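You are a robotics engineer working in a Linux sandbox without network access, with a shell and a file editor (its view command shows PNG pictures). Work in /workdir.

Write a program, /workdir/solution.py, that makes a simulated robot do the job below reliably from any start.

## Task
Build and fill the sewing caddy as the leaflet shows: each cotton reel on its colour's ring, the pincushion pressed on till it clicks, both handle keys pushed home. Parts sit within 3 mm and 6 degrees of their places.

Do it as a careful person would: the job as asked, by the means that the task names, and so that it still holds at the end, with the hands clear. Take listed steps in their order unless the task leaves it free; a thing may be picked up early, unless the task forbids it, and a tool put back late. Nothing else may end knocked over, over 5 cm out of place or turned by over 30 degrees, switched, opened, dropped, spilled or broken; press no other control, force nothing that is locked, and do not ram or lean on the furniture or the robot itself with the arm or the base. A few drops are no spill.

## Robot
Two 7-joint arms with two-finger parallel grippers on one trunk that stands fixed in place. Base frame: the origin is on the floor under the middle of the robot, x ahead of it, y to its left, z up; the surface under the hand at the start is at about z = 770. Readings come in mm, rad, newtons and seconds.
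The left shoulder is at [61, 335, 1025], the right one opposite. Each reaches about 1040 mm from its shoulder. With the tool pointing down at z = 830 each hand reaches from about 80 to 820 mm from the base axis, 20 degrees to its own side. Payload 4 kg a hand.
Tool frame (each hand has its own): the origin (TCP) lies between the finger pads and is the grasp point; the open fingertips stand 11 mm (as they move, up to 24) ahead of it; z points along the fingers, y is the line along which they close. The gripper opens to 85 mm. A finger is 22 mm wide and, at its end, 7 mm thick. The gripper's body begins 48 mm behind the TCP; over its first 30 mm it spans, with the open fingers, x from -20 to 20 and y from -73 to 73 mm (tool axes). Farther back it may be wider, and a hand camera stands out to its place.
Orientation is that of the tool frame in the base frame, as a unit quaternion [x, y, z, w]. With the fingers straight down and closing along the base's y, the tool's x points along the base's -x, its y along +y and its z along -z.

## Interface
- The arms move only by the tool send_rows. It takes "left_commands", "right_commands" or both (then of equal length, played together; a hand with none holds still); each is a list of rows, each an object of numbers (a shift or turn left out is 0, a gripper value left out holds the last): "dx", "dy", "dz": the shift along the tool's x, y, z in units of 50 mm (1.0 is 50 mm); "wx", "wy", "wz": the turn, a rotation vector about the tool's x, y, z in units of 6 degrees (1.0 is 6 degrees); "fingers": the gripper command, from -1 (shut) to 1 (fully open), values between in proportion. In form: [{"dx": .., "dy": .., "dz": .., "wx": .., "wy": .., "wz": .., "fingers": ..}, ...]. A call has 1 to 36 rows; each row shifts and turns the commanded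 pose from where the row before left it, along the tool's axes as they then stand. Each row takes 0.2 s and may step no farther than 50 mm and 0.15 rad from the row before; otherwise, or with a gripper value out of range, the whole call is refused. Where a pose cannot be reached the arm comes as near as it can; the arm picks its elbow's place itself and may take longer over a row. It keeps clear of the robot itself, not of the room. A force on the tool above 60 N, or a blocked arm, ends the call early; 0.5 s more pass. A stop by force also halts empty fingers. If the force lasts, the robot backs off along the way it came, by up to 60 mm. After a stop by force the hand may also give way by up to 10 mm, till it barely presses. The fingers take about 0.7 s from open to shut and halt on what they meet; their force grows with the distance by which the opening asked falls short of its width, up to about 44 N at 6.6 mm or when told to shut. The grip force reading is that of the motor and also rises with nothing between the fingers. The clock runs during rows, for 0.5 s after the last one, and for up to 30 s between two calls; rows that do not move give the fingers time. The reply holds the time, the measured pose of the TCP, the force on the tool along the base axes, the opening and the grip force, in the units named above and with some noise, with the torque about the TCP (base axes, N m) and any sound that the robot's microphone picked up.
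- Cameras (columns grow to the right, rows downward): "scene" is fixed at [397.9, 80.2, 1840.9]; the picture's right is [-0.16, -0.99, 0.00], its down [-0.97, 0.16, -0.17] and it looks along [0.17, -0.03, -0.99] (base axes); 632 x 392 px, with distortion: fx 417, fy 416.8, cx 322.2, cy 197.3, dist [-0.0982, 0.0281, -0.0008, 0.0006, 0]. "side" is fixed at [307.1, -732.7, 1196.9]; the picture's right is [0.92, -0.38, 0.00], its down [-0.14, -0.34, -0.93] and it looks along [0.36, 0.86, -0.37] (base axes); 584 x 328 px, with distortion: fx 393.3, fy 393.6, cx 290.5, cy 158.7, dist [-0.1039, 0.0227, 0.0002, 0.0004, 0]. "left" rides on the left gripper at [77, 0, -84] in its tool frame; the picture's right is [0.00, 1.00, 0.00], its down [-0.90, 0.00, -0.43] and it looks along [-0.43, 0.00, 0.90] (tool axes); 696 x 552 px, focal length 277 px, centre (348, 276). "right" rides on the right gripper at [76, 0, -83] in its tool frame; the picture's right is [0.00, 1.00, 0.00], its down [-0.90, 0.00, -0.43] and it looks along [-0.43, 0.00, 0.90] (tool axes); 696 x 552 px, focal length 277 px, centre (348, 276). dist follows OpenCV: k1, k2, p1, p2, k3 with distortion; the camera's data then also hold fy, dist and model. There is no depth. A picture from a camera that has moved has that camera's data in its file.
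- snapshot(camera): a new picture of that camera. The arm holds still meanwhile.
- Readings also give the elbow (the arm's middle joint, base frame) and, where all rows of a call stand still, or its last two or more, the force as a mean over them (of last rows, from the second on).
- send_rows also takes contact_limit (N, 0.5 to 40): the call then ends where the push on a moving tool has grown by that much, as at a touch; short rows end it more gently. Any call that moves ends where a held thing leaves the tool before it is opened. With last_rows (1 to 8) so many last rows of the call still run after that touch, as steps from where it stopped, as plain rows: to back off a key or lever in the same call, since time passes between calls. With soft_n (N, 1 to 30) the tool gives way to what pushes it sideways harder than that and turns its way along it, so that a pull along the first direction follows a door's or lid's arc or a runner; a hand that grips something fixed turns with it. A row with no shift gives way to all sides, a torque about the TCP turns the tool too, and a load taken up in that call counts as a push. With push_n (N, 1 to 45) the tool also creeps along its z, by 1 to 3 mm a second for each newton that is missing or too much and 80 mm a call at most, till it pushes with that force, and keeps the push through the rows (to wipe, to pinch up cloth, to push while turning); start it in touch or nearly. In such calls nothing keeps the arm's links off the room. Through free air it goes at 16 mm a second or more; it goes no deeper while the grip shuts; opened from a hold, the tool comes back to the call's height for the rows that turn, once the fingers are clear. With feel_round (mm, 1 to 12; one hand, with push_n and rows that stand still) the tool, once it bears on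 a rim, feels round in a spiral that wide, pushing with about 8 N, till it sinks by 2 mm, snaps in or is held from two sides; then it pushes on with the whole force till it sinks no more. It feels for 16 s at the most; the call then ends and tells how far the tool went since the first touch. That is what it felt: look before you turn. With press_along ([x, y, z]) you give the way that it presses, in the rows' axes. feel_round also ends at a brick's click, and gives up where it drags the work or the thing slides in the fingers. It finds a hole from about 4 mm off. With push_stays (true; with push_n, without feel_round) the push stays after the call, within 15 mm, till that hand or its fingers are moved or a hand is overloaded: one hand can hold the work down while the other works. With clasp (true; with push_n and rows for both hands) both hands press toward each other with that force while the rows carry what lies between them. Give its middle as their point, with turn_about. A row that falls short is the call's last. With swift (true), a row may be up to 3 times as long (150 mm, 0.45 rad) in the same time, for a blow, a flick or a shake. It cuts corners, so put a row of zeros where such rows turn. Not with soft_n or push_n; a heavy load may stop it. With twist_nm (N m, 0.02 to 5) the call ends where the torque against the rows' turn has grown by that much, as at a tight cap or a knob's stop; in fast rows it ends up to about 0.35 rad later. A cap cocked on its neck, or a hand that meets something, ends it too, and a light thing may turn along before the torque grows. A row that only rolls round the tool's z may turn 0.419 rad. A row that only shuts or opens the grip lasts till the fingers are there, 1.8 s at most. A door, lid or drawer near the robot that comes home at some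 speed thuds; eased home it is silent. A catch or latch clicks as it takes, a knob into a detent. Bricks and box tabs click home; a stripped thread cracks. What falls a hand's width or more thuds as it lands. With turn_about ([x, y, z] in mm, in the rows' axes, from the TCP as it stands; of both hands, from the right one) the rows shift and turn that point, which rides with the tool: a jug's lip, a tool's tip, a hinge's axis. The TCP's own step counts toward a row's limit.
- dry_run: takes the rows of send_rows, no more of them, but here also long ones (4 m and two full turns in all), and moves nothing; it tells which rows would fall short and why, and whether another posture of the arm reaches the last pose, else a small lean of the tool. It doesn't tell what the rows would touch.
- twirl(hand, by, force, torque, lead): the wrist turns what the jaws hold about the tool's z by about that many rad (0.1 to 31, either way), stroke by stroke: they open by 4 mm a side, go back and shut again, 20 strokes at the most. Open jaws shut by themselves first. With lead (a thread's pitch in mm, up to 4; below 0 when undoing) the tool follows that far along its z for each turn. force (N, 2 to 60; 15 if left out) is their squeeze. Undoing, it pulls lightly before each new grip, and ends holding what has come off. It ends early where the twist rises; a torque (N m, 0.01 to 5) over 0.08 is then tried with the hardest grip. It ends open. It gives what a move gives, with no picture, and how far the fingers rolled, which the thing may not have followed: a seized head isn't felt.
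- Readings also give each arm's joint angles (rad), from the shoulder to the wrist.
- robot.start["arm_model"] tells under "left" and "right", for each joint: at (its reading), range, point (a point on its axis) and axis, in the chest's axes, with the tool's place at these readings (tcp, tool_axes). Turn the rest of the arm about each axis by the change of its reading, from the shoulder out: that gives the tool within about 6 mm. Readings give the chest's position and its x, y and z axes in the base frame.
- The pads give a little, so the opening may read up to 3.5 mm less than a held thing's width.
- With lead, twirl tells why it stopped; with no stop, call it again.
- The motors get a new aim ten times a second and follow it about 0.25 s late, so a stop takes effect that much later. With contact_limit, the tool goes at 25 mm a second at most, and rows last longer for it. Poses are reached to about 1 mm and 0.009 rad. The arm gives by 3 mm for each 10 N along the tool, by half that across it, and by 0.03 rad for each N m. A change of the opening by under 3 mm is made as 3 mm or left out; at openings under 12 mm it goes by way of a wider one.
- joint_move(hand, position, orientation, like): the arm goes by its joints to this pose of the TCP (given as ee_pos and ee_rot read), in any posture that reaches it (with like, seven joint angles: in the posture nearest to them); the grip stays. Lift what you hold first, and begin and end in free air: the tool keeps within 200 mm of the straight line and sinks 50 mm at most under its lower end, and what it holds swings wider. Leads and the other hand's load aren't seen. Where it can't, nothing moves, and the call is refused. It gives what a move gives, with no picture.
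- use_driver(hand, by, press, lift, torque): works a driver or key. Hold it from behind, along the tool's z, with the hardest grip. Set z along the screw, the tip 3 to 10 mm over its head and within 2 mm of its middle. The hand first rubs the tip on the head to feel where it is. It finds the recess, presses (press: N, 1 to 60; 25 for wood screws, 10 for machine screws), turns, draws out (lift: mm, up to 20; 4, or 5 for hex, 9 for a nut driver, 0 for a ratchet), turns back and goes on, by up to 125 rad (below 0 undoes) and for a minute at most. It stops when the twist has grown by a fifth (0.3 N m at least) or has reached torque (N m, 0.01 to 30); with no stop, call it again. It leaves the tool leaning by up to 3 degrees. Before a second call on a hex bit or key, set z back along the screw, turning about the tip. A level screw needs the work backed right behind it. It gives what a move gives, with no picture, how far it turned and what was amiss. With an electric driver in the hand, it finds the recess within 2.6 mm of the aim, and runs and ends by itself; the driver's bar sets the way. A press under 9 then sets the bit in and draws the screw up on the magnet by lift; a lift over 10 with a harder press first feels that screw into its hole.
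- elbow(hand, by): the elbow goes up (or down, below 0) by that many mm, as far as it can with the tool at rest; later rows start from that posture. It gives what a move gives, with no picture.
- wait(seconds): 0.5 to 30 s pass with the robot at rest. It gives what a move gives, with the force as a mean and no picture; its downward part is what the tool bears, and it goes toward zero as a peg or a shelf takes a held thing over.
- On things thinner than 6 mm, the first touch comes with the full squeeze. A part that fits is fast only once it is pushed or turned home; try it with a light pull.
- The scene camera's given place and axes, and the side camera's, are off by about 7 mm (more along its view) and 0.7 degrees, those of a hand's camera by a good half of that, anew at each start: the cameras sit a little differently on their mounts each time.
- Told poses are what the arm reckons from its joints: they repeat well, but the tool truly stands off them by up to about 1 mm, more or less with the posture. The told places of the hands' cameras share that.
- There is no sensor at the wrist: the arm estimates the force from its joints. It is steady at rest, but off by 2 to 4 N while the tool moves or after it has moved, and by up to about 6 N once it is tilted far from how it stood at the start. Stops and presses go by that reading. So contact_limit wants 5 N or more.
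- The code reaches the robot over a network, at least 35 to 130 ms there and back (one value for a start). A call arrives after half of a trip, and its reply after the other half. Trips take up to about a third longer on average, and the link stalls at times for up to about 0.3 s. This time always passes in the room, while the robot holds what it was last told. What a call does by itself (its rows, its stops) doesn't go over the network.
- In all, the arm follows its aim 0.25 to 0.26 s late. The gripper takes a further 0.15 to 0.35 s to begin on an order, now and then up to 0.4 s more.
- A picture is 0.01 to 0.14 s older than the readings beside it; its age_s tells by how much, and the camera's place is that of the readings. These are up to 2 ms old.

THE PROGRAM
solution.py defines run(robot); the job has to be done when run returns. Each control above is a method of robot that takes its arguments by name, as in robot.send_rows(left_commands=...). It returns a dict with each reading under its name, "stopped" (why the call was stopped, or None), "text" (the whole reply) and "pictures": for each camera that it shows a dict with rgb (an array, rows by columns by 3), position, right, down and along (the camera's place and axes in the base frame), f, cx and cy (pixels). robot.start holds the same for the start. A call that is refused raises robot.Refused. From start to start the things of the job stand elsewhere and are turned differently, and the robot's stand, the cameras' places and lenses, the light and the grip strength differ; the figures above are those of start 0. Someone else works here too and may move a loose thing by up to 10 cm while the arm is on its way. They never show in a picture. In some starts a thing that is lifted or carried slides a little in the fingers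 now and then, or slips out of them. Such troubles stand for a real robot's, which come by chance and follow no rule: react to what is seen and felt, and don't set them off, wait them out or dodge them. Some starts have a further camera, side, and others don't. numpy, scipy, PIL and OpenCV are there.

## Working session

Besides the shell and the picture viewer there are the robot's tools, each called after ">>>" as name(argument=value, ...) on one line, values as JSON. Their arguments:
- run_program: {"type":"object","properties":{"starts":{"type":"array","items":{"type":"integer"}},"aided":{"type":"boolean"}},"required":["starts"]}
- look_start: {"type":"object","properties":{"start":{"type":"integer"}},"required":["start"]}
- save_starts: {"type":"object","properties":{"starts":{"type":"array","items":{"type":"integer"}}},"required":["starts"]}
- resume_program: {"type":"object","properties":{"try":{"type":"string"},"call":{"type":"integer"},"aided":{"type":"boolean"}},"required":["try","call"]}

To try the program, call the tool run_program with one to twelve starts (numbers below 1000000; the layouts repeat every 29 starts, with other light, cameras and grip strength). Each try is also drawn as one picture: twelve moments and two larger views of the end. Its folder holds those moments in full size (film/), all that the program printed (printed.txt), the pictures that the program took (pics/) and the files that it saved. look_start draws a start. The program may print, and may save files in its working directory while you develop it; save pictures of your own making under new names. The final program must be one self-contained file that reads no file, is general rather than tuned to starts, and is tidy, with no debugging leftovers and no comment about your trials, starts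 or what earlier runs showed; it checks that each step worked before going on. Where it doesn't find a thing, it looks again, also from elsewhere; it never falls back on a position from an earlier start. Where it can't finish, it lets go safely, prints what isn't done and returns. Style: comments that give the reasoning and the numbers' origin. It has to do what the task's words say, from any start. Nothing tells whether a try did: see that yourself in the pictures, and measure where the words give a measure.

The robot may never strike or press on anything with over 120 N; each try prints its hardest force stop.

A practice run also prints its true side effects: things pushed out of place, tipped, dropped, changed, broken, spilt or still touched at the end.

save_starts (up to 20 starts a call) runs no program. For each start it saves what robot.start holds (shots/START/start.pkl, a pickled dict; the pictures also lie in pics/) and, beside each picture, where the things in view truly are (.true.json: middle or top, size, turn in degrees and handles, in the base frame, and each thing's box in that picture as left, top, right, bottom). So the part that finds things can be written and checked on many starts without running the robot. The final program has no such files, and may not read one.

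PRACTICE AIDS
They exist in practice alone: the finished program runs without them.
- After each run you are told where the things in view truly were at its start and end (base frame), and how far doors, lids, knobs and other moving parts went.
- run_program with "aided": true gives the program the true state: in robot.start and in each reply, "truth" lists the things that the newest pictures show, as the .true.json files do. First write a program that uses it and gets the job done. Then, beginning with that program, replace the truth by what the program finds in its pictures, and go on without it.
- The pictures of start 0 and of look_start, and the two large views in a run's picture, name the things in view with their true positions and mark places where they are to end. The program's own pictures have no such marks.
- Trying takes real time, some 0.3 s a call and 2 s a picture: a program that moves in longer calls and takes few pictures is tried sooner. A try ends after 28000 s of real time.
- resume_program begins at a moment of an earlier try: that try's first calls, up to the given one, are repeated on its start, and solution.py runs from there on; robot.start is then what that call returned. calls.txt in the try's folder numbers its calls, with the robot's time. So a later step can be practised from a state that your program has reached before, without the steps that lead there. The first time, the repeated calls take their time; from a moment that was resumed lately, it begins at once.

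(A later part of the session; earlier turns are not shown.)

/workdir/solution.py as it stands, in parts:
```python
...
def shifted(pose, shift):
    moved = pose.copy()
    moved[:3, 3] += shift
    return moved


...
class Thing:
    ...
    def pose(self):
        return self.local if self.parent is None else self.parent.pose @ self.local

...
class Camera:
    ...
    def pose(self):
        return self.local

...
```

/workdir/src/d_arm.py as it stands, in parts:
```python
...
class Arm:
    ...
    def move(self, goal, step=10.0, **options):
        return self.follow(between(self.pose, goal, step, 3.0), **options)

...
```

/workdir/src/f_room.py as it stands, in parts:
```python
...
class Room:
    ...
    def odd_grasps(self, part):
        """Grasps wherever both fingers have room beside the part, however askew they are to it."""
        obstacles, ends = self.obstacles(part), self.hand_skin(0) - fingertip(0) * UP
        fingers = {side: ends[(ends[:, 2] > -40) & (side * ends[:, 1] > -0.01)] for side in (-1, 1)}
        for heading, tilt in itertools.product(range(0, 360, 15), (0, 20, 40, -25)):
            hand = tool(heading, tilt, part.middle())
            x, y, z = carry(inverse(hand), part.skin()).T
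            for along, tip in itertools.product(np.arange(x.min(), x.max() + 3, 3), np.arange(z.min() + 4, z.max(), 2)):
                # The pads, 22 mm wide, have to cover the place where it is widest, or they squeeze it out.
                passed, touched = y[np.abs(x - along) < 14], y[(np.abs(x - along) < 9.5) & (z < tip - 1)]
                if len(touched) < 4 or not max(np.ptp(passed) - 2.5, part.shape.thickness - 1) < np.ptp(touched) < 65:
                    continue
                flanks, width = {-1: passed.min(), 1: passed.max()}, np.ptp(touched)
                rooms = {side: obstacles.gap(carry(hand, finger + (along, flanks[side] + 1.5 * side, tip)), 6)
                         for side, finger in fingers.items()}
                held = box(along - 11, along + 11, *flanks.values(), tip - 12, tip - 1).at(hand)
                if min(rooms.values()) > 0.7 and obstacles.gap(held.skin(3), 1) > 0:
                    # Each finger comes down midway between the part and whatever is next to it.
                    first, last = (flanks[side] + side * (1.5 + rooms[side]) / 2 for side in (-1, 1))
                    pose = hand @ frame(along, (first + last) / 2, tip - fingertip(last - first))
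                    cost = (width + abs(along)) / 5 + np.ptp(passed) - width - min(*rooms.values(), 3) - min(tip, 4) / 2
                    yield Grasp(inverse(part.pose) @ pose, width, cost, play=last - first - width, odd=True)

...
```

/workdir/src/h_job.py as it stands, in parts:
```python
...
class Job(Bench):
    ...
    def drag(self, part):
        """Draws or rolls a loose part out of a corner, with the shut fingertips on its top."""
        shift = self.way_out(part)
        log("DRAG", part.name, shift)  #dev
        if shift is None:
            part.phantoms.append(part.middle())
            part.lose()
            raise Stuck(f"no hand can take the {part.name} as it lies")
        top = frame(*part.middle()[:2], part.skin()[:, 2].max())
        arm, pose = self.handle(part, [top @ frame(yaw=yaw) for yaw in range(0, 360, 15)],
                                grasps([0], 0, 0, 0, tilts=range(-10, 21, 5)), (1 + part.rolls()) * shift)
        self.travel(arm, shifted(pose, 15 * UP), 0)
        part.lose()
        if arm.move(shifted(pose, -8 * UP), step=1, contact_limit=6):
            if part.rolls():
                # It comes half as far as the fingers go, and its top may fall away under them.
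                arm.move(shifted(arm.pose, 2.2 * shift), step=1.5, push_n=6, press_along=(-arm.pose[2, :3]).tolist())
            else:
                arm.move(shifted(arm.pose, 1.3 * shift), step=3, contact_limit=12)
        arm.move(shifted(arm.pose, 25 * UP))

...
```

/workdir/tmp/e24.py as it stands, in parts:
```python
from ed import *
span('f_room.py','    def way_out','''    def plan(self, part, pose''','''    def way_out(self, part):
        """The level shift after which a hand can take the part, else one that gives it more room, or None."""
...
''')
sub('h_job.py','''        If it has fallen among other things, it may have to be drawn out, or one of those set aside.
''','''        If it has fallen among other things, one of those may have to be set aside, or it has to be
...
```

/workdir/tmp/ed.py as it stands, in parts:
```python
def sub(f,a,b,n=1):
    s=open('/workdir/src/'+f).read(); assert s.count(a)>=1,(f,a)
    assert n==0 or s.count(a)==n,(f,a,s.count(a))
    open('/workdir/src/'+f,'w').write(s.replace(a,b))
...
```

```bash
cd /workdir/tmp; cat ed.py; python3 - <<'EOF'
from ed import *
sub('f_room.py','''            for along, tip in itertools.product(np.arange(x.min(), x.max() + 3, 3), np.arange(z.min() + 4, z.max(), 2)):
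''','''            alongs, tips = np.arange(x.min(), x.max() + 3, 3), np.arange(z.min() + 4, z.max(), 2)
            for along, tip in itertools.product(alongs, tips):
''')
sub('f_room.py','''                if len(touched) < 4 or not max(np.ptp(passed) - 2.5, part.shape.thickness - 1) < np.ptp(touched) < 65:
                    continue
                flanks, width = {-1: passed.min(), 1: passed.max()}, np.ptp(touched)
''','''                if len(touched) < 4:
                    continue
                flanks, width = {-1: passed.min(), 1: passed.max()}, np.ptp(touched)
                missed = np.ptp(passed) - width
                if missed >= 2.5 or not part.shape.thickness - 1 < width < 65:
                    continue
''')
sub('f_room.py','''(width + abs(along)) / 5 + np.ptp(passed) - width - min(*rooms.values(), 3) - min(tip, 4) / 2''','''(width + abs(along)) / 5 + missed - min(*rooms.values(), 3) - min(tip, 4) / 2''')
sub('h_job.py','''                arm.move(shifted(arm.pose, 2.2 * shift), step=1.5, push_n=6, press_along=(-arm.pose[2, :3]).tolist())
''','''                down = (-arm.pose[2, :3]).tolist()
                arm.move(shifted(arm.pose, 2.2 * shift), step=1.5, push_n=6, press_along=down)
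''')
EOF
cd /workdir; ./build.sh final; python3 tmp/lint.py; awk 'length>116 {print FILENAME": "FNR": "length}' solution.py; cat src/g_look.py src/d_arm.py | grep -v '#dev$'
```

```text
def sub(f,a,b,n=1):
    s=open('/workdir/src/'+f).read(); assert s.count(a)>=1,(f,a)
    assert n==0 or s.count(a)==n,(f,a,s.count(a))
    open('/workdir/src/'+f,'w').write(s.replace(a,b))
def span(f,a,b,new):
    """replace from marker a up to (not including) marker b"""
    s=open('/workdir/src/'+f).read(); assert s.count(a)==1,(f,a,s.count(a)); i=s.index(a); j=s.index(b,i+1) if b else len(s)
    open('/workdir/src/'+f,'w').write(s[:i]+new+s[j:])
2185 solution.py
unused def run
undefined set()
# ---------------------------------------------------------------- finding the kit

# By how many mm and degrees a fit may move a part that is in its place, or that lies flat.
FITTED, FLAT = (1, 1), ((3, 3, 0.4), (0.1, 0.1, 4))


def leaning_play(part, rest):
    """The same for a part that leans.  A round part's roll can't be seen, so it is held."""
    return 2, (6, 6, 0.05) if rest.period == ROUND else (0.05, 4, 4) if part.shape.flanks else 5


def on_table(stand):
    """The pose of the base or of a rack, set level on the table."""
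    (x, y, _), along = stand.pose[:3, 3], stand.pose[:3, 0]
    return frame(x, y, TABLE - stand.shape.skin[:, 2].min(), math.degrees(math.atan2(along[1], along[0])))


class Bench(Room):
    """Keeps track of the kit with the hand cameras."""

    def riders(self, thing):
        return [part for part in self.parts if part.parent is thing and part.known]

    def glance(self, arm, point, askew, tilt, away):
        """A view of the point with the hand heading askew of its bearing, or None if it can't be had."""
        for more in (0, 12, -12, 25, -25):
            pose = arm.facing(point, arm.bearing(point) + askew, tilt + more, away + 2 * max(more, 0))
            if self.free(arm, pose):
                with contextlib.suppress(Trouble):
                    self.travel(arm, pose)
                    return View(arm)
        return None

    def hunt(self, thing, views, arms, yaws=range(0, 360, 3), play=1.0):
        """Finds a thing that stands level anywhere on the table, with further views if need be."""
        group = [thing] + self.riders(thing)
        known = [other for other in self.things if other not in group]
        further = ((arm, np.array([x, y * arm.outward, TABLE]))
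                   for x, y in ((660, 330), (560, 60), (760, 150), (520, 460)) for arm in arms)
        before = thing.local
        while True:
            for view in filter(None, views):
                ahead = view.pose[:3, :3] @ [0, -0.45, 1]
                centre = view.eye + ahead * (TABLE - view.eye[2]) / min(ahead[2], -0.6)
                plane = frame(*centre[:2], before[2, 3])
                fields = [(view, view.edge_field(plane[:3, 3], 1.8, known))]
                poses = search(fields, group, plane, frame(), (240, 360), 3, yaws, 6)
                found = choose([view], group, poses, known + group, (8, 8, play), (0.1, 0.1, 5))
                if found.score > 0.5 and found.count > 0.2 * len(thing.shape.edges) + 40:
                    thing.known = True
                    return
                thing.local = before
            arm, point = next(further, (None, None))
            if arm is None:
                raise Stuck(f"the {thing.name} is nowhere to be seen")
            views = [self.glance(arm, point, 0, 30, 430)]

    def calibrate(self, arm):
        """Works out how the camera really sits on the hand, from views all round the base."""
        for _ in range(3):
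            views = [self.glance(arm, self.base.pose[:3, 3], *vantage) for vantage in (
                (55, 12, 320), (25, 42, 330), (0, 5, 370), (-25, 42, 330), (-60, 12, 320))]
            views = [view for view in views if view]
            # From above, a camera that sits farther back looks much like a base that lies lower.
            mount = Freedom(views, 6, 0.7)
            self.base.local = on_table(self.base)
            freedoms = [mount, Freedom([self.base], (10, 10, 0.5), (0.1, 0.1, 3))]
            fit(views, [self.base], freedoms + [Freedom([view], 0.25, 0.05) for view in views],
                [self.base], (14, 8, 4, 2, 1.25))
            scores = [match([view], [self.base], [self.base]).score for view in views]
            if len(views) > 2 and min(scores) > 0.6:
                arm.mount = arm.mount @ twist(mount.moved)
                return
            self.hunt(self.base, views[::-1], [arm], play=8)
        raise Trouble(f"the {arm.side} camera's views of the base don't agree")

    def leaflet(self, views):
        """The leaflet as an obstacle: a wide pale sheet that leans back from the far side."""
        xs, ys = np.arange(620, 1000, 5.0), np.arange(-550, 550, 5.0)
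        grid = np.stack(np.meshgrid(xs, ys, TABLE, indexing="ij"), -1)
        pale = np.zeros(grid.shape[:2], bool)
        for view in views:
            light, a, b = np.moveaxis(view.read(view.lab, view.project(grid)), -1, 0)
            shown = view.shows(grid.reshape(-1, 3), solids_of(self.things)).reshape(pale.shape)
            pale |= (light > 60) & (np.hypot(a, b) < 16) & shown
        rows = np.flatnonzero(pale.sum(1) > 30)
        if not len(rows):
            return Solids()
        foot = ys[pale[rows[0]:rows[0] + 4].any(0)]
        # Its ends may be hidden or in shade, so it gets 60 mm more on either side.
        return box(0, 80, foot[0] - 60, foot[-1] + 60, 0, 330).at(frame(xs[rows[0]] - 10, 0, TABLE, pitch=24))

    def colour(self, views, thing, points):
        """The Lab colour at a thing's points, or None if no view shows them."""
        found = [view.colour(carry(thing.pose, points), solids_of(self.things + [thing])) for view in views]
        found = [lab for lab in found if lab is not None]
        return tuple(np.median(found, 0)) if found else None

    def tint(self, views, thing, points):
        """A colour's hue, which shade leaves alone, as a vector; white has little."""
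        light, a, b = self.colour(views, thing, points) or (100, 0, 0)
        return np.array([a, b]) / max(math.hypot(a, b), 0.7 * light, 1)

    def sort_reels(self, views):
        """Gives each reel the seat on the ring that is nearest to its thread in colour."""
        reels = [part for part in self.parts if part.shape is REEL]
        seats = [reel.seat for reel in reels]
        for askew in (0, 45, -45):
            views += filter(None, [self.glance(self.arms[1], self.racks[0].pose[:3, 3], askew, 30, 380)])
            rings = np.array([self.tint(views, self.base, carry(seat, RING)) for seat in seats])
            threads = np.array([self.tint(views, reel, THREAD) for reel in reels])
            unlike = np.linalg.norm(threads[:, None] - rings, axis=2)
            pairs = linear_sum_assignment(unlike)
            # Neighbouring colours, red and yellow or yellow and green, lie about 0.8 apart.
            if np.sort(unlike[pairs])[-2] < 0.5:
                for i, j in zip(*pairs):
                    reels[i].seat, reels[i].tint = seats[j], threads[i]
                return
        raise Trouble("the reels' colours don't match the rings'")

    def survey(self):
        """Finds the base, the racks and the parts, and calibrates both cameras on the base."""
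        # Until all is found, the hands keep above the tallest part: a racked upright, 157 mm.
        self.fixed = box(200, 1500, -1200, 1200, 0, TABLE + 160)
        for arm in self.arms:
            # Heading along the forearm, the camera is on the far side and the wrist can turn both ways.
            x, y, _ = arm.pose[:3, 3] - arm.elbow
            arm.follow(between(arm.pose, tool(math.degrees(math.atan2(y, x)), 0, arm.pose[:3, 3]), 45, 8))
            if arm.twisted():
                arm.untwist(arm.pose)
            arm.raise_elbow()
        views = []
        for arm in self.arms[::-1]:
            self.travel(arm, tool(0, 30, (arm.shoulder[0] + 380, 230 * arm.outward, TABLE + 310)))
            views.insert(0, View(arm))
        self.hunt(self.base, views, self.arms, play=8)
        for arm in self.arms:
            self.calibrate(arm)
        for view in views:
            view.local = view.tool @ view.arm.mount
        for rack, order in zip(self.racks, (-1, 1)):
            for part in self.parts:
                part.known |= part.parent is rack and part.shape is not UPRIGHT
            self.hunt(rack, views[::order], self.arms[::order])
        # An upright stands either in its socket or loose on the table.
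        uprights = [part for part in self.parts if part.shape is UPRIGHT]
        views.append(self.glance(self.arms[0], carry(self.racks[1].pose, [-60, 40, 40]), 0, 40, 380))
        views = [view for view in views if view]
        for part in uprights:
            found = choose(views[::2], [part], [part.pose], self.things + [part], (1, 1, 0.5), (0.3, 0.3, 1))
            part.known = found.score > 0.45
        for part in uprights:
            if not part.known:
                part.put(frame(z=TABLE), None)
                self.hunt(part, views[::-1], self.arms, range(0, 180, 10), 0.5)
        self.sort_reels(views)
        self.fixed = box(200, 1500, -1200, 1200, 0, TABLE) + self.leaflet(views)
        self.at_first = views, [Thing(thing.name, thing.shape, thing.pose) for thing in self.things]

    def measure(self, thing, views):
        """Fits a thing to the views near where it should be."""
        if not isinstance(thing, Part):
            thing.local = on_table(thing)
            fit(views, [thing] + self.riders(thing), [Freedom([thing], (3, 3, 0.7), (0.1, 0.1, 1.5))], self.things)
            return match(views, [thing], self.things)
        if thing.parent and thing.local[2, 3] < -5:
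            play = (0.3, 0.3, 0.1), (0.1, 0.1, 0.3)    # a socket holds its part
        else:
            play = (3, 3, 0.2), (0.1, 0.1, 3)
        return choose(views, [thing], [thing.pose], self.things, *play, thing.pivot())

    def review(self, views, focus):
        """Measures a part and what it stands on, and checks its neighbours.

        Someone may have moved any of them.  Returns whether all are where they were.
        """
        still = True
        for thing in self.things:
            apart = np.linalg.norm(thing.skin()[:, :2] - focus.middle()[:2], axis=1).min()
            if thing.parent in (self.base, *self.arms) or apart > 130:
                continue
            local, pose = thing.local, thing.pose
            found = self.measure(thing, views)
            missing = found.score < 0.27 and found.count >= (12 if thing is focus else 25)
            if missing or thing not in (focus, focus.parent):
                thing.local = local
            if missing and thing is focus:
                thing.lose()
                raise Trouble(f"the {thing.name} isn't where it was")
            if missing and not thing.doubted:
                if isinstance(thing, Part):
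                    self.spot(thing, thing.middle(), 290)
                else:
                    self.hunt(thing, views, self.arms)
                thing.doubted = distance(pose, thing.pose) < 5
                return False
            still &= distance(pose, thing.pose) < 5 and angle_between(pose, thing.pose) < 6
        return still

    def top_under(self, point, height):
        """The height of the handle, base, pocket's floor, rack or table under the point at about that height."""
        handle = [part for part in self.riders(self.base) if part.shape is BAR]
        stands = solids_of([self.base, *self.racks, *handle])
        heights = [z for z in TABLE + np.array([BAR_TOP, 36, 26, 24, 20]) if z < height + 40]
        return next((z for z in heights if stands.gap(np.array([[*point[:2], z - 0.5]])) < 0), TABLE)

    def guesses(self, part, views, point, span):
        """Where the views suggest that a lost part is, as (poses, parent, rest, play)."""
        known = [thing for thing in self.things if thing is not part]
        fields = [(view, view.edge_field(point, 1.2, known, self.fixed)) for view in views]
        radius = np.linalg.norm(part.shape.skin - part.shape.middle, axis=1).max()
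        # It may have slid back to where it came from, or on into its seat.
        (rack, place), upright = part.berth, part.kind.rests[0]
        yield [rack.pose @ place], rack, upright, FITTED
        seats = [part.short_of(self.base.pose @ part.seat, short) for short in np.arange(0, part.kind.travel, 5)]
        yield seats, self.base, upright, FITTED
        if part.origin:
            yield [part.origin[0]], None, part.origin[1], FLAT
        # One that goes into a hole may have caught at a slant in the mouth of either.
        for stand, hole in ((rack, place), (self.base, part.seat)) if place[2, 3] < 0 else ():
            part.put(stand.pose @ shifted(hole, -hole[2, 3] * UP), None)
            yield [likeliest(fields, part, slantings(part.pose))], None, upright, leaning_play(part, upright)
        for rest in part.kind.rests:
            part.rest = rest
            yaws = np.arange(0, rest.period, min(10, math.degrees(4 / radius)))
            for height in TABLE + np.array([0, 24, 36] + [BAR_TOP] * (part.shape is KEY)):
                poses = search(fields, [part], frame(*point[:2], height), rest.pose, (span, span), 2, yaws, 8)
                drops = [self.top_under(carry(pose, part.shape.middle), height) - height for pose in poses]
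                yield [shifted(pose, z * UP) for pose, z in zip(poses, drops) if abs(z) < 5], None, rest, FLAT
            # As (height, slope, roll): a stout round part looks quite different once its axis slopes,
            # a flat one once it is rolled onto an edge, and a long one may lie on top of others.
            starts = [(30, 0, 0)] + [(85, 0, 0)] * (part.shape in (UPRIGHT, BAR))
            if part.rolls() and part.shape is not PIN:
                starts += [(30, -35, 0), (30, 35, 0)]
            if part.shape is BAR or part.shape in (DIVIDER, UPRIGHT) and rest is not upright:
                starts += [(40, 0, -30), (40, 0, 30)]
            leaning = []
            for (view, edges), (height, slope, roll) in itertools.product(fields, starts):
                plane, sloping = frame(*point[:2], TABLE + height), frame(pitch=slope, roll=roll) @ rest.pose
                for pose in search([(view, edges)], [part], plane, sloping, (span, span), 2, yaws, 3):
                    part.put(pose, None)
                    middle = pose @ part.pivot() @ frame(roll=-roll)
                    leaning.append(likeliest(fields, part, leanings(part, middle, view.eye)))
            yield leaning, None, rest, leaning_play(part, rest)

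    def recognise(self, part, views, point, span, least):
        """Takes the best guess that scores at least so much; returns whether there is one."""
        scene = [thing for thing in self.things if thing is not part] + [part]
        before = part.pose, part.parent, part.rest
        best = 3.0, *before    # under 3 standard deviations it may be anything
        for poses, parent, rest, play in self.guesses(part, views, point, span):
< truncated lines 263-326 >
...and to where its camera best sees the part, if it can along the given line.

        It keeps 25 degrees from the directions of the views already tried.
        """
        solids, holder = solids_of(self.things), watcher.other.solids()
        foot, across = part.pose[:3, 3], unit(np.cross(along, UP))
        vantages = itertools.product(range(0, 360, 15), (45, 60, -40, -55), (215, 260, 320))
        poses = np.array([watcher.pose] + [watcher.facing(foot, *vantage) for vantage in vantages])
        obstacles, skin, rated = self.obstacles(), self.hand_skin(watcher.width), []
        for k in np.flatnonzero(watcher.room(poses) > 10):
            pose = poses[k]
            if obstacles.gap(carry(pose, skin[::3])) < 22 or self.apart(watcher, pose, skin, holder) < 45:
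                continue
            camera = Camera(watcher, pose, holder + hand_solids(watcher.width).at(pose))
            if any(unit(foot - camera.eye) @ unit(foot - view.eye) > 0.9 for view in tried):
                continue
            points, ways = camera.visible_edges(part, solids)
            # How many pixels each edge moves for a millimetre across, and for one upward.
            rays = points - camera.eye
            slopes = unit(np.cross(rays, ways)) * camera.focal / np.linalg.norm(rays, axis=1, keepdims=True)
            worth = np.log(1 + np.sum((slopes @ across) ** 2)) + 0.3 * np.log(1 + np.sum(slopes[:, 2] ** 2))
            worth += 1.5 * abs(unit(foot - camera.eye) @ along)
            rated.append((worth + (0.6 if k == 0 else -angle_between(pose, watcher.pose) / 300), k))
        for _, k in sorted(rated, reverse=True)[:6]:
            try:
                if k:
                    self.travel(watcher, poses[k], may_clear=False)
                return
            except Trouble:
                if not part.known:
                    raise

    def in_hand(self, arm, part, views):
        """Fits the held part to the holder's and the watcher's views; it may have slid."""
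        # Between the pads a part can slide and turn only in their plane.
        pads = arm.pose @ frame(z=fingertip(arm.width) - 8, roll=90)
        fields = [(view, view.edge_field(part.middle(), 0.9, [])) for view in views]
        slid = [pose for some in (fields, fields[1:]) for pose in search(
            some, [part], pads, inverse(pads) @ part.pose, (21, 21), 1.5, range(-60, 61, 3), 5)]
        play = (1.5, 1.5, 0.3), (0.25, 0.25, 1.5), inverse(part.pose) @ pads
        held = choose(views, [part], [part.pose], self.things, *play)
        local, grip = part.local, inverse(part.pose) @ pads

        def doubt():
            # A small part has few edges, and somewhere among the fingers' they may fit by chance.
            now = inverse(part.pose) @ pads
            return angle_between(grip, now) / 15 + distance(grip, now) / 12

        choose(views, [part], slid + [part.pose], self.things, *play, doubt=doubt)
        other = choose(views, [part], lengthwise(part), self.things, *play, doubt=doubt)
        if other.evidence - doubt() < held.evidence + 1:
            part.local = local
        return match(views[1:], [part], self.things)

    def register(self, views):
        """Fits the base to the first view, which sets the frame; the other arm's readings may be off from it."""
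        found = self.measure(self.base, views[:1])
        if found.score < 0.35 and found.count > 60:
            self.hunt(self.base, views, [views[1].arm])
        freedoms = [Freedom([self.base], (3, 3, 1.5), (0.1, 0.1, 1.5)), Freedom(views[1:], 1.5, 0.3)]
        fit(views, [self.base], freedoms, self.things)

    def line_up(self, arm, part, seated):
        """Measures how the part lies in the fingers; over its seat, also the base in the same pictures."""
        tried = []
        for _ in range(3):
            self.post_watcher(arm.other, part, arm.pose[:3, 1], tried)
            views = [View(arm), View(arm.other)]
            if seated:
                self.register(views)
            found = self.in_hand(arm, part, views)
            if found.score > 0.42 and found.count >= 10:
                return
            tried.append(views[1])

    def proudness(self, part):
        """How far before its seat the pictures show the part; it counts as lost if they don't show it."""
        arm = min(self.arms, key=lambda arm: -distance(arm.pose, part.pose))
        camera = Camera(arm, arm.pose, arm.solids() + arm.other.solids())
        if len(camera.visible_edges(part, solids_of(self.things))[0]) < 15:
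            self.post_watcher(arm, part, part.pose[:3, 1])
        views = [View(arm), View(arm.other)]
        fit(views, [self.base], [Freedom([view], 2, 0.3) for view in views], self.things)
        seat, expected = self.base.pose @ part.seat, part.pose
        play = (2 if part.shape is KEY else 0.5, 0.5, 1 if part.shape is KEY else 2), (0.5, 0.5, 0.5)
        found = choose(views, [part], [expected], self.things, *play)
        local = part.local
        poses = [part.short_of(seat, short) for short in np.arange(0, part.kind.travel + 3, 4)]
        if choose(views, [part], poses, self.things, *play).evidence < found.evidence + 1:
            part.local = local
        found = match(views, [part], self.things)
        x, _, z = (inverse(seat) @ part.pose)[:3, 3]
        proud = -x if part.shape is KEY else z
        part.put(part.short_of(seat, max(proud, 0)), self.base)
        if found.score < 0.27:
            part.lose()
            raise Trouble(f"the {part.name} isn't in its seat")
        return proud


# ---------------------------------------------------------------- the arms

OUT_OF_REACH = "it is out of reach"


def between(a, b, length, angle, other_way=False):
    """Poses from a (left out) to b, at most length and angle apart.

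    The change of heading is made about the vertical, so that an upright load stays upright.
    """
    yaw = wrap(heading_of(b) - heading_of(a))
    if other_way:
        yaw -= math.copysign(360, yaw)
    rest = turn_between(a, frame(yaw=-yaw) @ b)
    count = math.ceil(max(distance(a, b) / length, (abs(yaw) + np.degrees(np.linalg.norm(rest))) / angle, 1))
    shares = np.arange(1, count + 1)[:, None] / count
    poses = np.tile(np.eye(4), (count, 1, 1))
    poses[:, :3, :3] = (Rotation.from_rotvec(shares * math.radians(yaw) * UP).as_matrix() @ a[:3, :3]
                        @ Rotation.from_rotvec(shares * rest).as_matrix())
    poses[:, :3, 3] = a[:3, 3] + shares * (b[:3, 3] - a[:3, 3])
    return list(poses)


class Arm:
    """One arm.  Each move starts from the measured pose, so it also takes out the last one's error."""

    def __init__(self, robot, side):
        self.robot, self.side = robot, side
        self.other = self.load = None
        self.hold = 0.0    # the opening at which the fingers took the load
        self.clicked = False
        self.balked = []    # poses that it has failed to reach
        self.outward = 1 if side == "left" else -1
        self.read(robot.start)
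        model = robot.start["arm_model"][side]
        joints = np.array(model["point"] + [model["tcp"]]) @ np.array(robot.start["chest axes"])
        joints += robot.start["chest position"]
        self.shoulder = np.append(joints[0, :2], joints[1, 2])
        self.upper, self.fore, self.wrist = np.linalg.norm(np.diff(joints[[1, 3, 5, 7]], axis=0), axis=1)
        camera, picture = np.eye(4), robot.start["pictures"][side]
        camera[:3, :3] = Rotation.from_matrix(np.column_stack(
            [picture[axis] for axis in ("right", "down", "along")])).as_matrix()
        camera[:3, 3] = picture["position"]
        self.mount = inverse(self.pose) @ camera
        # The given centre counts from the picture's corner, array indices from a pixel's middle.
        self.lens = (picture["f"], np.array([picture["cx"], picture["cy"]]) - 0.5,
                     np.array(picture["rgb"].shape[1::-1]))

    def read(self, reply):
        self.pose = np.eye(4)
        self.pose[:3, :3] = Rotation.from_quat(reply[self.side + "_ee_rot"]).as_matrix()
        self.pose[:3, 3] = reply[self.side + "_ee_pos"]
        self.elbow = np.array(reply[self.side + "_elbow"])
        self.joints = np.array(reply[self.side + "_joint angles"])
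        self.width = min(max(reply[self.side + "_gripper_width"], 0.0), 85.4)
        self.clock = reply["time_s"]

    def send(self, rows, **options):
        """Plays the rows; returns why they were cut short, or None."""
        for first in range(0, len(rows), 36):
            reply = self.robot.send_rows(**{self.side + "_commands": rows[first:first + 36]}, **options)
            self.heed(reply)
            if "left the tool" in (reply["stopped"] or "") and self.load:
                self.send([{}] * 3)
            if reply["stopped"] or "out of reach" in reply["text"]:
                return reply["stopped"] or OUT_OF_REACH
        return None

    def heed(self, reply):
        """Takes in a reply: both arms' readings, a click, a lost load."""
        self.read(reply)
        self.other.read(reply)
        self.clicked |= "heard: snap" in reply["text"]
        for arm in (self, self.other):
            # Told to shut, the fingers close as soon as nothing is between them.
            if arm.load and arm.width < arm.hold - 3.5:
                part, arm.load = arm.load, None
                part.lose()
                arm.grip(arm.hold + 7)
                raise Trouble(f"the {part.name} slipped out of the {arm.side} hand")

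    def raise_elbow(self):
        """Left to itself the elbow wanders, till a joint is at its end; all plans take it to be up."""
        top = self.posture(self.pose)[2][0]
        if math.dist(top, self.elbow) > 70:
            self.heed(self.robot.elbow(hand=self.side, by=max(top[2] - self.elbow[2], 0) + 5))

    def twisted(self):
        """Whether shoulder or wrist is rolled over: the same reach, but with a joint near its end."""
        first, second, third, _, fifth, sixth, _ = self.joints
        return max(abs(first), abs(third)) > 1.9 or second < -0.3 or abs(fifth) > 2.4 or sixth < 0

    def untwist(self, goal):
        """Goes by the joints to a pose high over the table, and there into the plainest posture."""
        bearing = self.bearing(goal[:3, 3])
        first, last = -self.outward * np.radians([bearing, wrap(heading_of(goal) - bearing)])
        with contextlib.suppress(self.robot.Refused):
            self.heed(self.robot.joint_move(
                hand=self.side, position=goal[:3, 3].tolist(),
                orientation=Rotation.from_matrix(goal[:3, :3]).as_quat().tolist(),
                like=[first, 0.4, 0, 1.4, 0, 1.3, last]))

    def follow(self, poses, opening=None, **options):
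        rows = []
        for a, b in zip([self.pose] + poses, poses):
            # A row counts in units of 50 mm and of 6 degrees.
            step = np.concatenate([(inverse(a) @ b)[:3, 3] / 50, np.degrees(turn_between(a, b)) / 6])
            rows.append(dict(zip(("dx", "dy", "dz", "wx", "wy", "wz"), step.tolist())))
        if opening is not None:
            rows[0]["fingers"] = min(opening / 42.5 - 1, 1.0)
        return self.send(rows, **options)

    def move(self, goal, step=10.0, **options):
        return self.follow(between(self.pose, goal, step, 3.0), **options)

    def settle(self, goal, within=0.5):
        """Joint friction leaves up to a millimetre of a move undone: ask again for the rest."""
        for _ in range(3):
            stopped = self.move(goal, contact_limit=8)
            if stopped or (np.linalg.norm((self.pose - goal)[:2, 3]) < within
                           and angle_between(self.pose, goal) < 0.5):
                break
        return stopped

    def grip(self, opening):
        row = {"fingers": min(opening / 42.5 - 1, 1.0)}
        if self.send([row]):
            self.send([row] * 5)

    def press(self, way, force, rows=4, **options):
        along = (self.pose[:3, :3].T @ way).tolist()
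        return self.send([{}] * rows, push_n=force, press_along=along, **options)

    def solids(self):
        wrist = carry(self.pose, [0, 0, -self.wrist])
        return (hand_solids(self.width).at(self.pose) + strut(wrist, self.elbow, 45, 45, True)
                + strut(self.elbow, self.shoulder, 50, 50, True))

    def facing(self, point, heading, tilt, away):
        """The pose from which the camera has the point so far away, in the clear part of its picture."""
        pose = tool(heading, tilt)
        sight = pose[:3, :3] @ self.mount[:3, :3] @ unit(np.array([0, -0.35, 1]))
        return shifted(pose, point - away * sight - pose[:3, :3] @ self.mount[:3, 3])

    def bearing(self, point):
        return math.degrees(math.atan2(point[1] - self.shoulder[1], point[0] - self.shoulder[0]))

    def posture(self, poses):
        """For each tool pose: the room left to the joints (below 0: out of reach), wrist and elbow.

        The elbow is taken to be up.  Room is in mm of reach, with 100 mm to a joint's radian.
        """
        poses = np.reshape(poses, (-1, 4, 4))
        fingers = poses[:, :3, 2]
        wrist = poses[:, :3, 3] - self.wrist * fingers
        span = np.linalg.norm(wrist - self.shoulder, axis=1, keepdims=True)
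        out = (wrist - self.shoulder) / span
        hinge = unit(np.cross(UP, out))
        along = (self.upper ** 2 - self.fore ** 2 + span ** 2) / (2 * span)
        lift = np.sqrt(np.maximum(self.upper ** 2 - along ** 2, 0))
        elbow = self.shoulder + along * out + lift * np.cross(out, hinge)
        forearm = unit(wrist - elbow)
        bend = unit(np.cross(forearm, fingers))
        roll, flex, spin = (np.arccos(np.clip(np.sum(a * b, 1), -1, 1))
                            for a, b in ((hinge, bend), (forearm, fingers), (-bend, poses[:, :3, 1])))
        ahead = np.sum((elbow - self.shoulder) * np.cross(hinge, UP), 1)
        # The wrist keeps before the trunk, and farther still before the other shoulder.
        x, y, _ = (wrist - self.shoulder).T
        before = x - 130 - 0.3 * np.maximum(-self.outward * y - 400, 0)
        # It bends to 2.04 rad and rolls and spins to 3.05.  A straight wrist or a plumb upper arm
        # lines two joints up, and these may then flip over.
        room = np.min([self.upper + self.fore - 12 - span[:, 0], span[:, 0] - 280, ahead - 15, before,
                       100 * (1.95 - flex), 200 * (flex - 0.33), 100 * (2.2 - roll), 100 * (2.5 - spin)], 0)
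        return room, wrist, elbow

    def room(self, poses):
        """As in posture, but none within 15 mm and 15 degrees of a pose that the arm has balked at."""
        poses = np.reshape(poses, (-1, 4, 4))
        room = self.posture(poses)[0]
        for pose in self.balked:
            near = np.linalg.norm((poses - pose)[:, :3, 3], axis=1) < 15
            near &= np.sum(poses[:, :3, :3] * pose[:3, :3], (1, 2)) > 1 + 2 * math.cos(math.radians(15))
            room[near] = np.minimum(room[near], -1)
        return room
```

```bash
cd /workdir; cp -r src tmp/src_024; cp solution.py tmp/final_024.py; python3 -c "
import random
r=random.SystemRandom(); out=[]
while len(out)<24:
    n=r.randrange(100,1000000)
    if n%29 not in [m%29 for m in out]: out.append(n)
print(out[:12]); print(out[12:])"
```

```text
[565372, 155447, 222308, 12356, 963855, 679699, 878861, 398481, 971495, 398891, 957264, 647452]
[57571, 890831, 660596, 574045, 401262, 630287, 678121, 726014, 797520, 59077, 541807, 141586]
```

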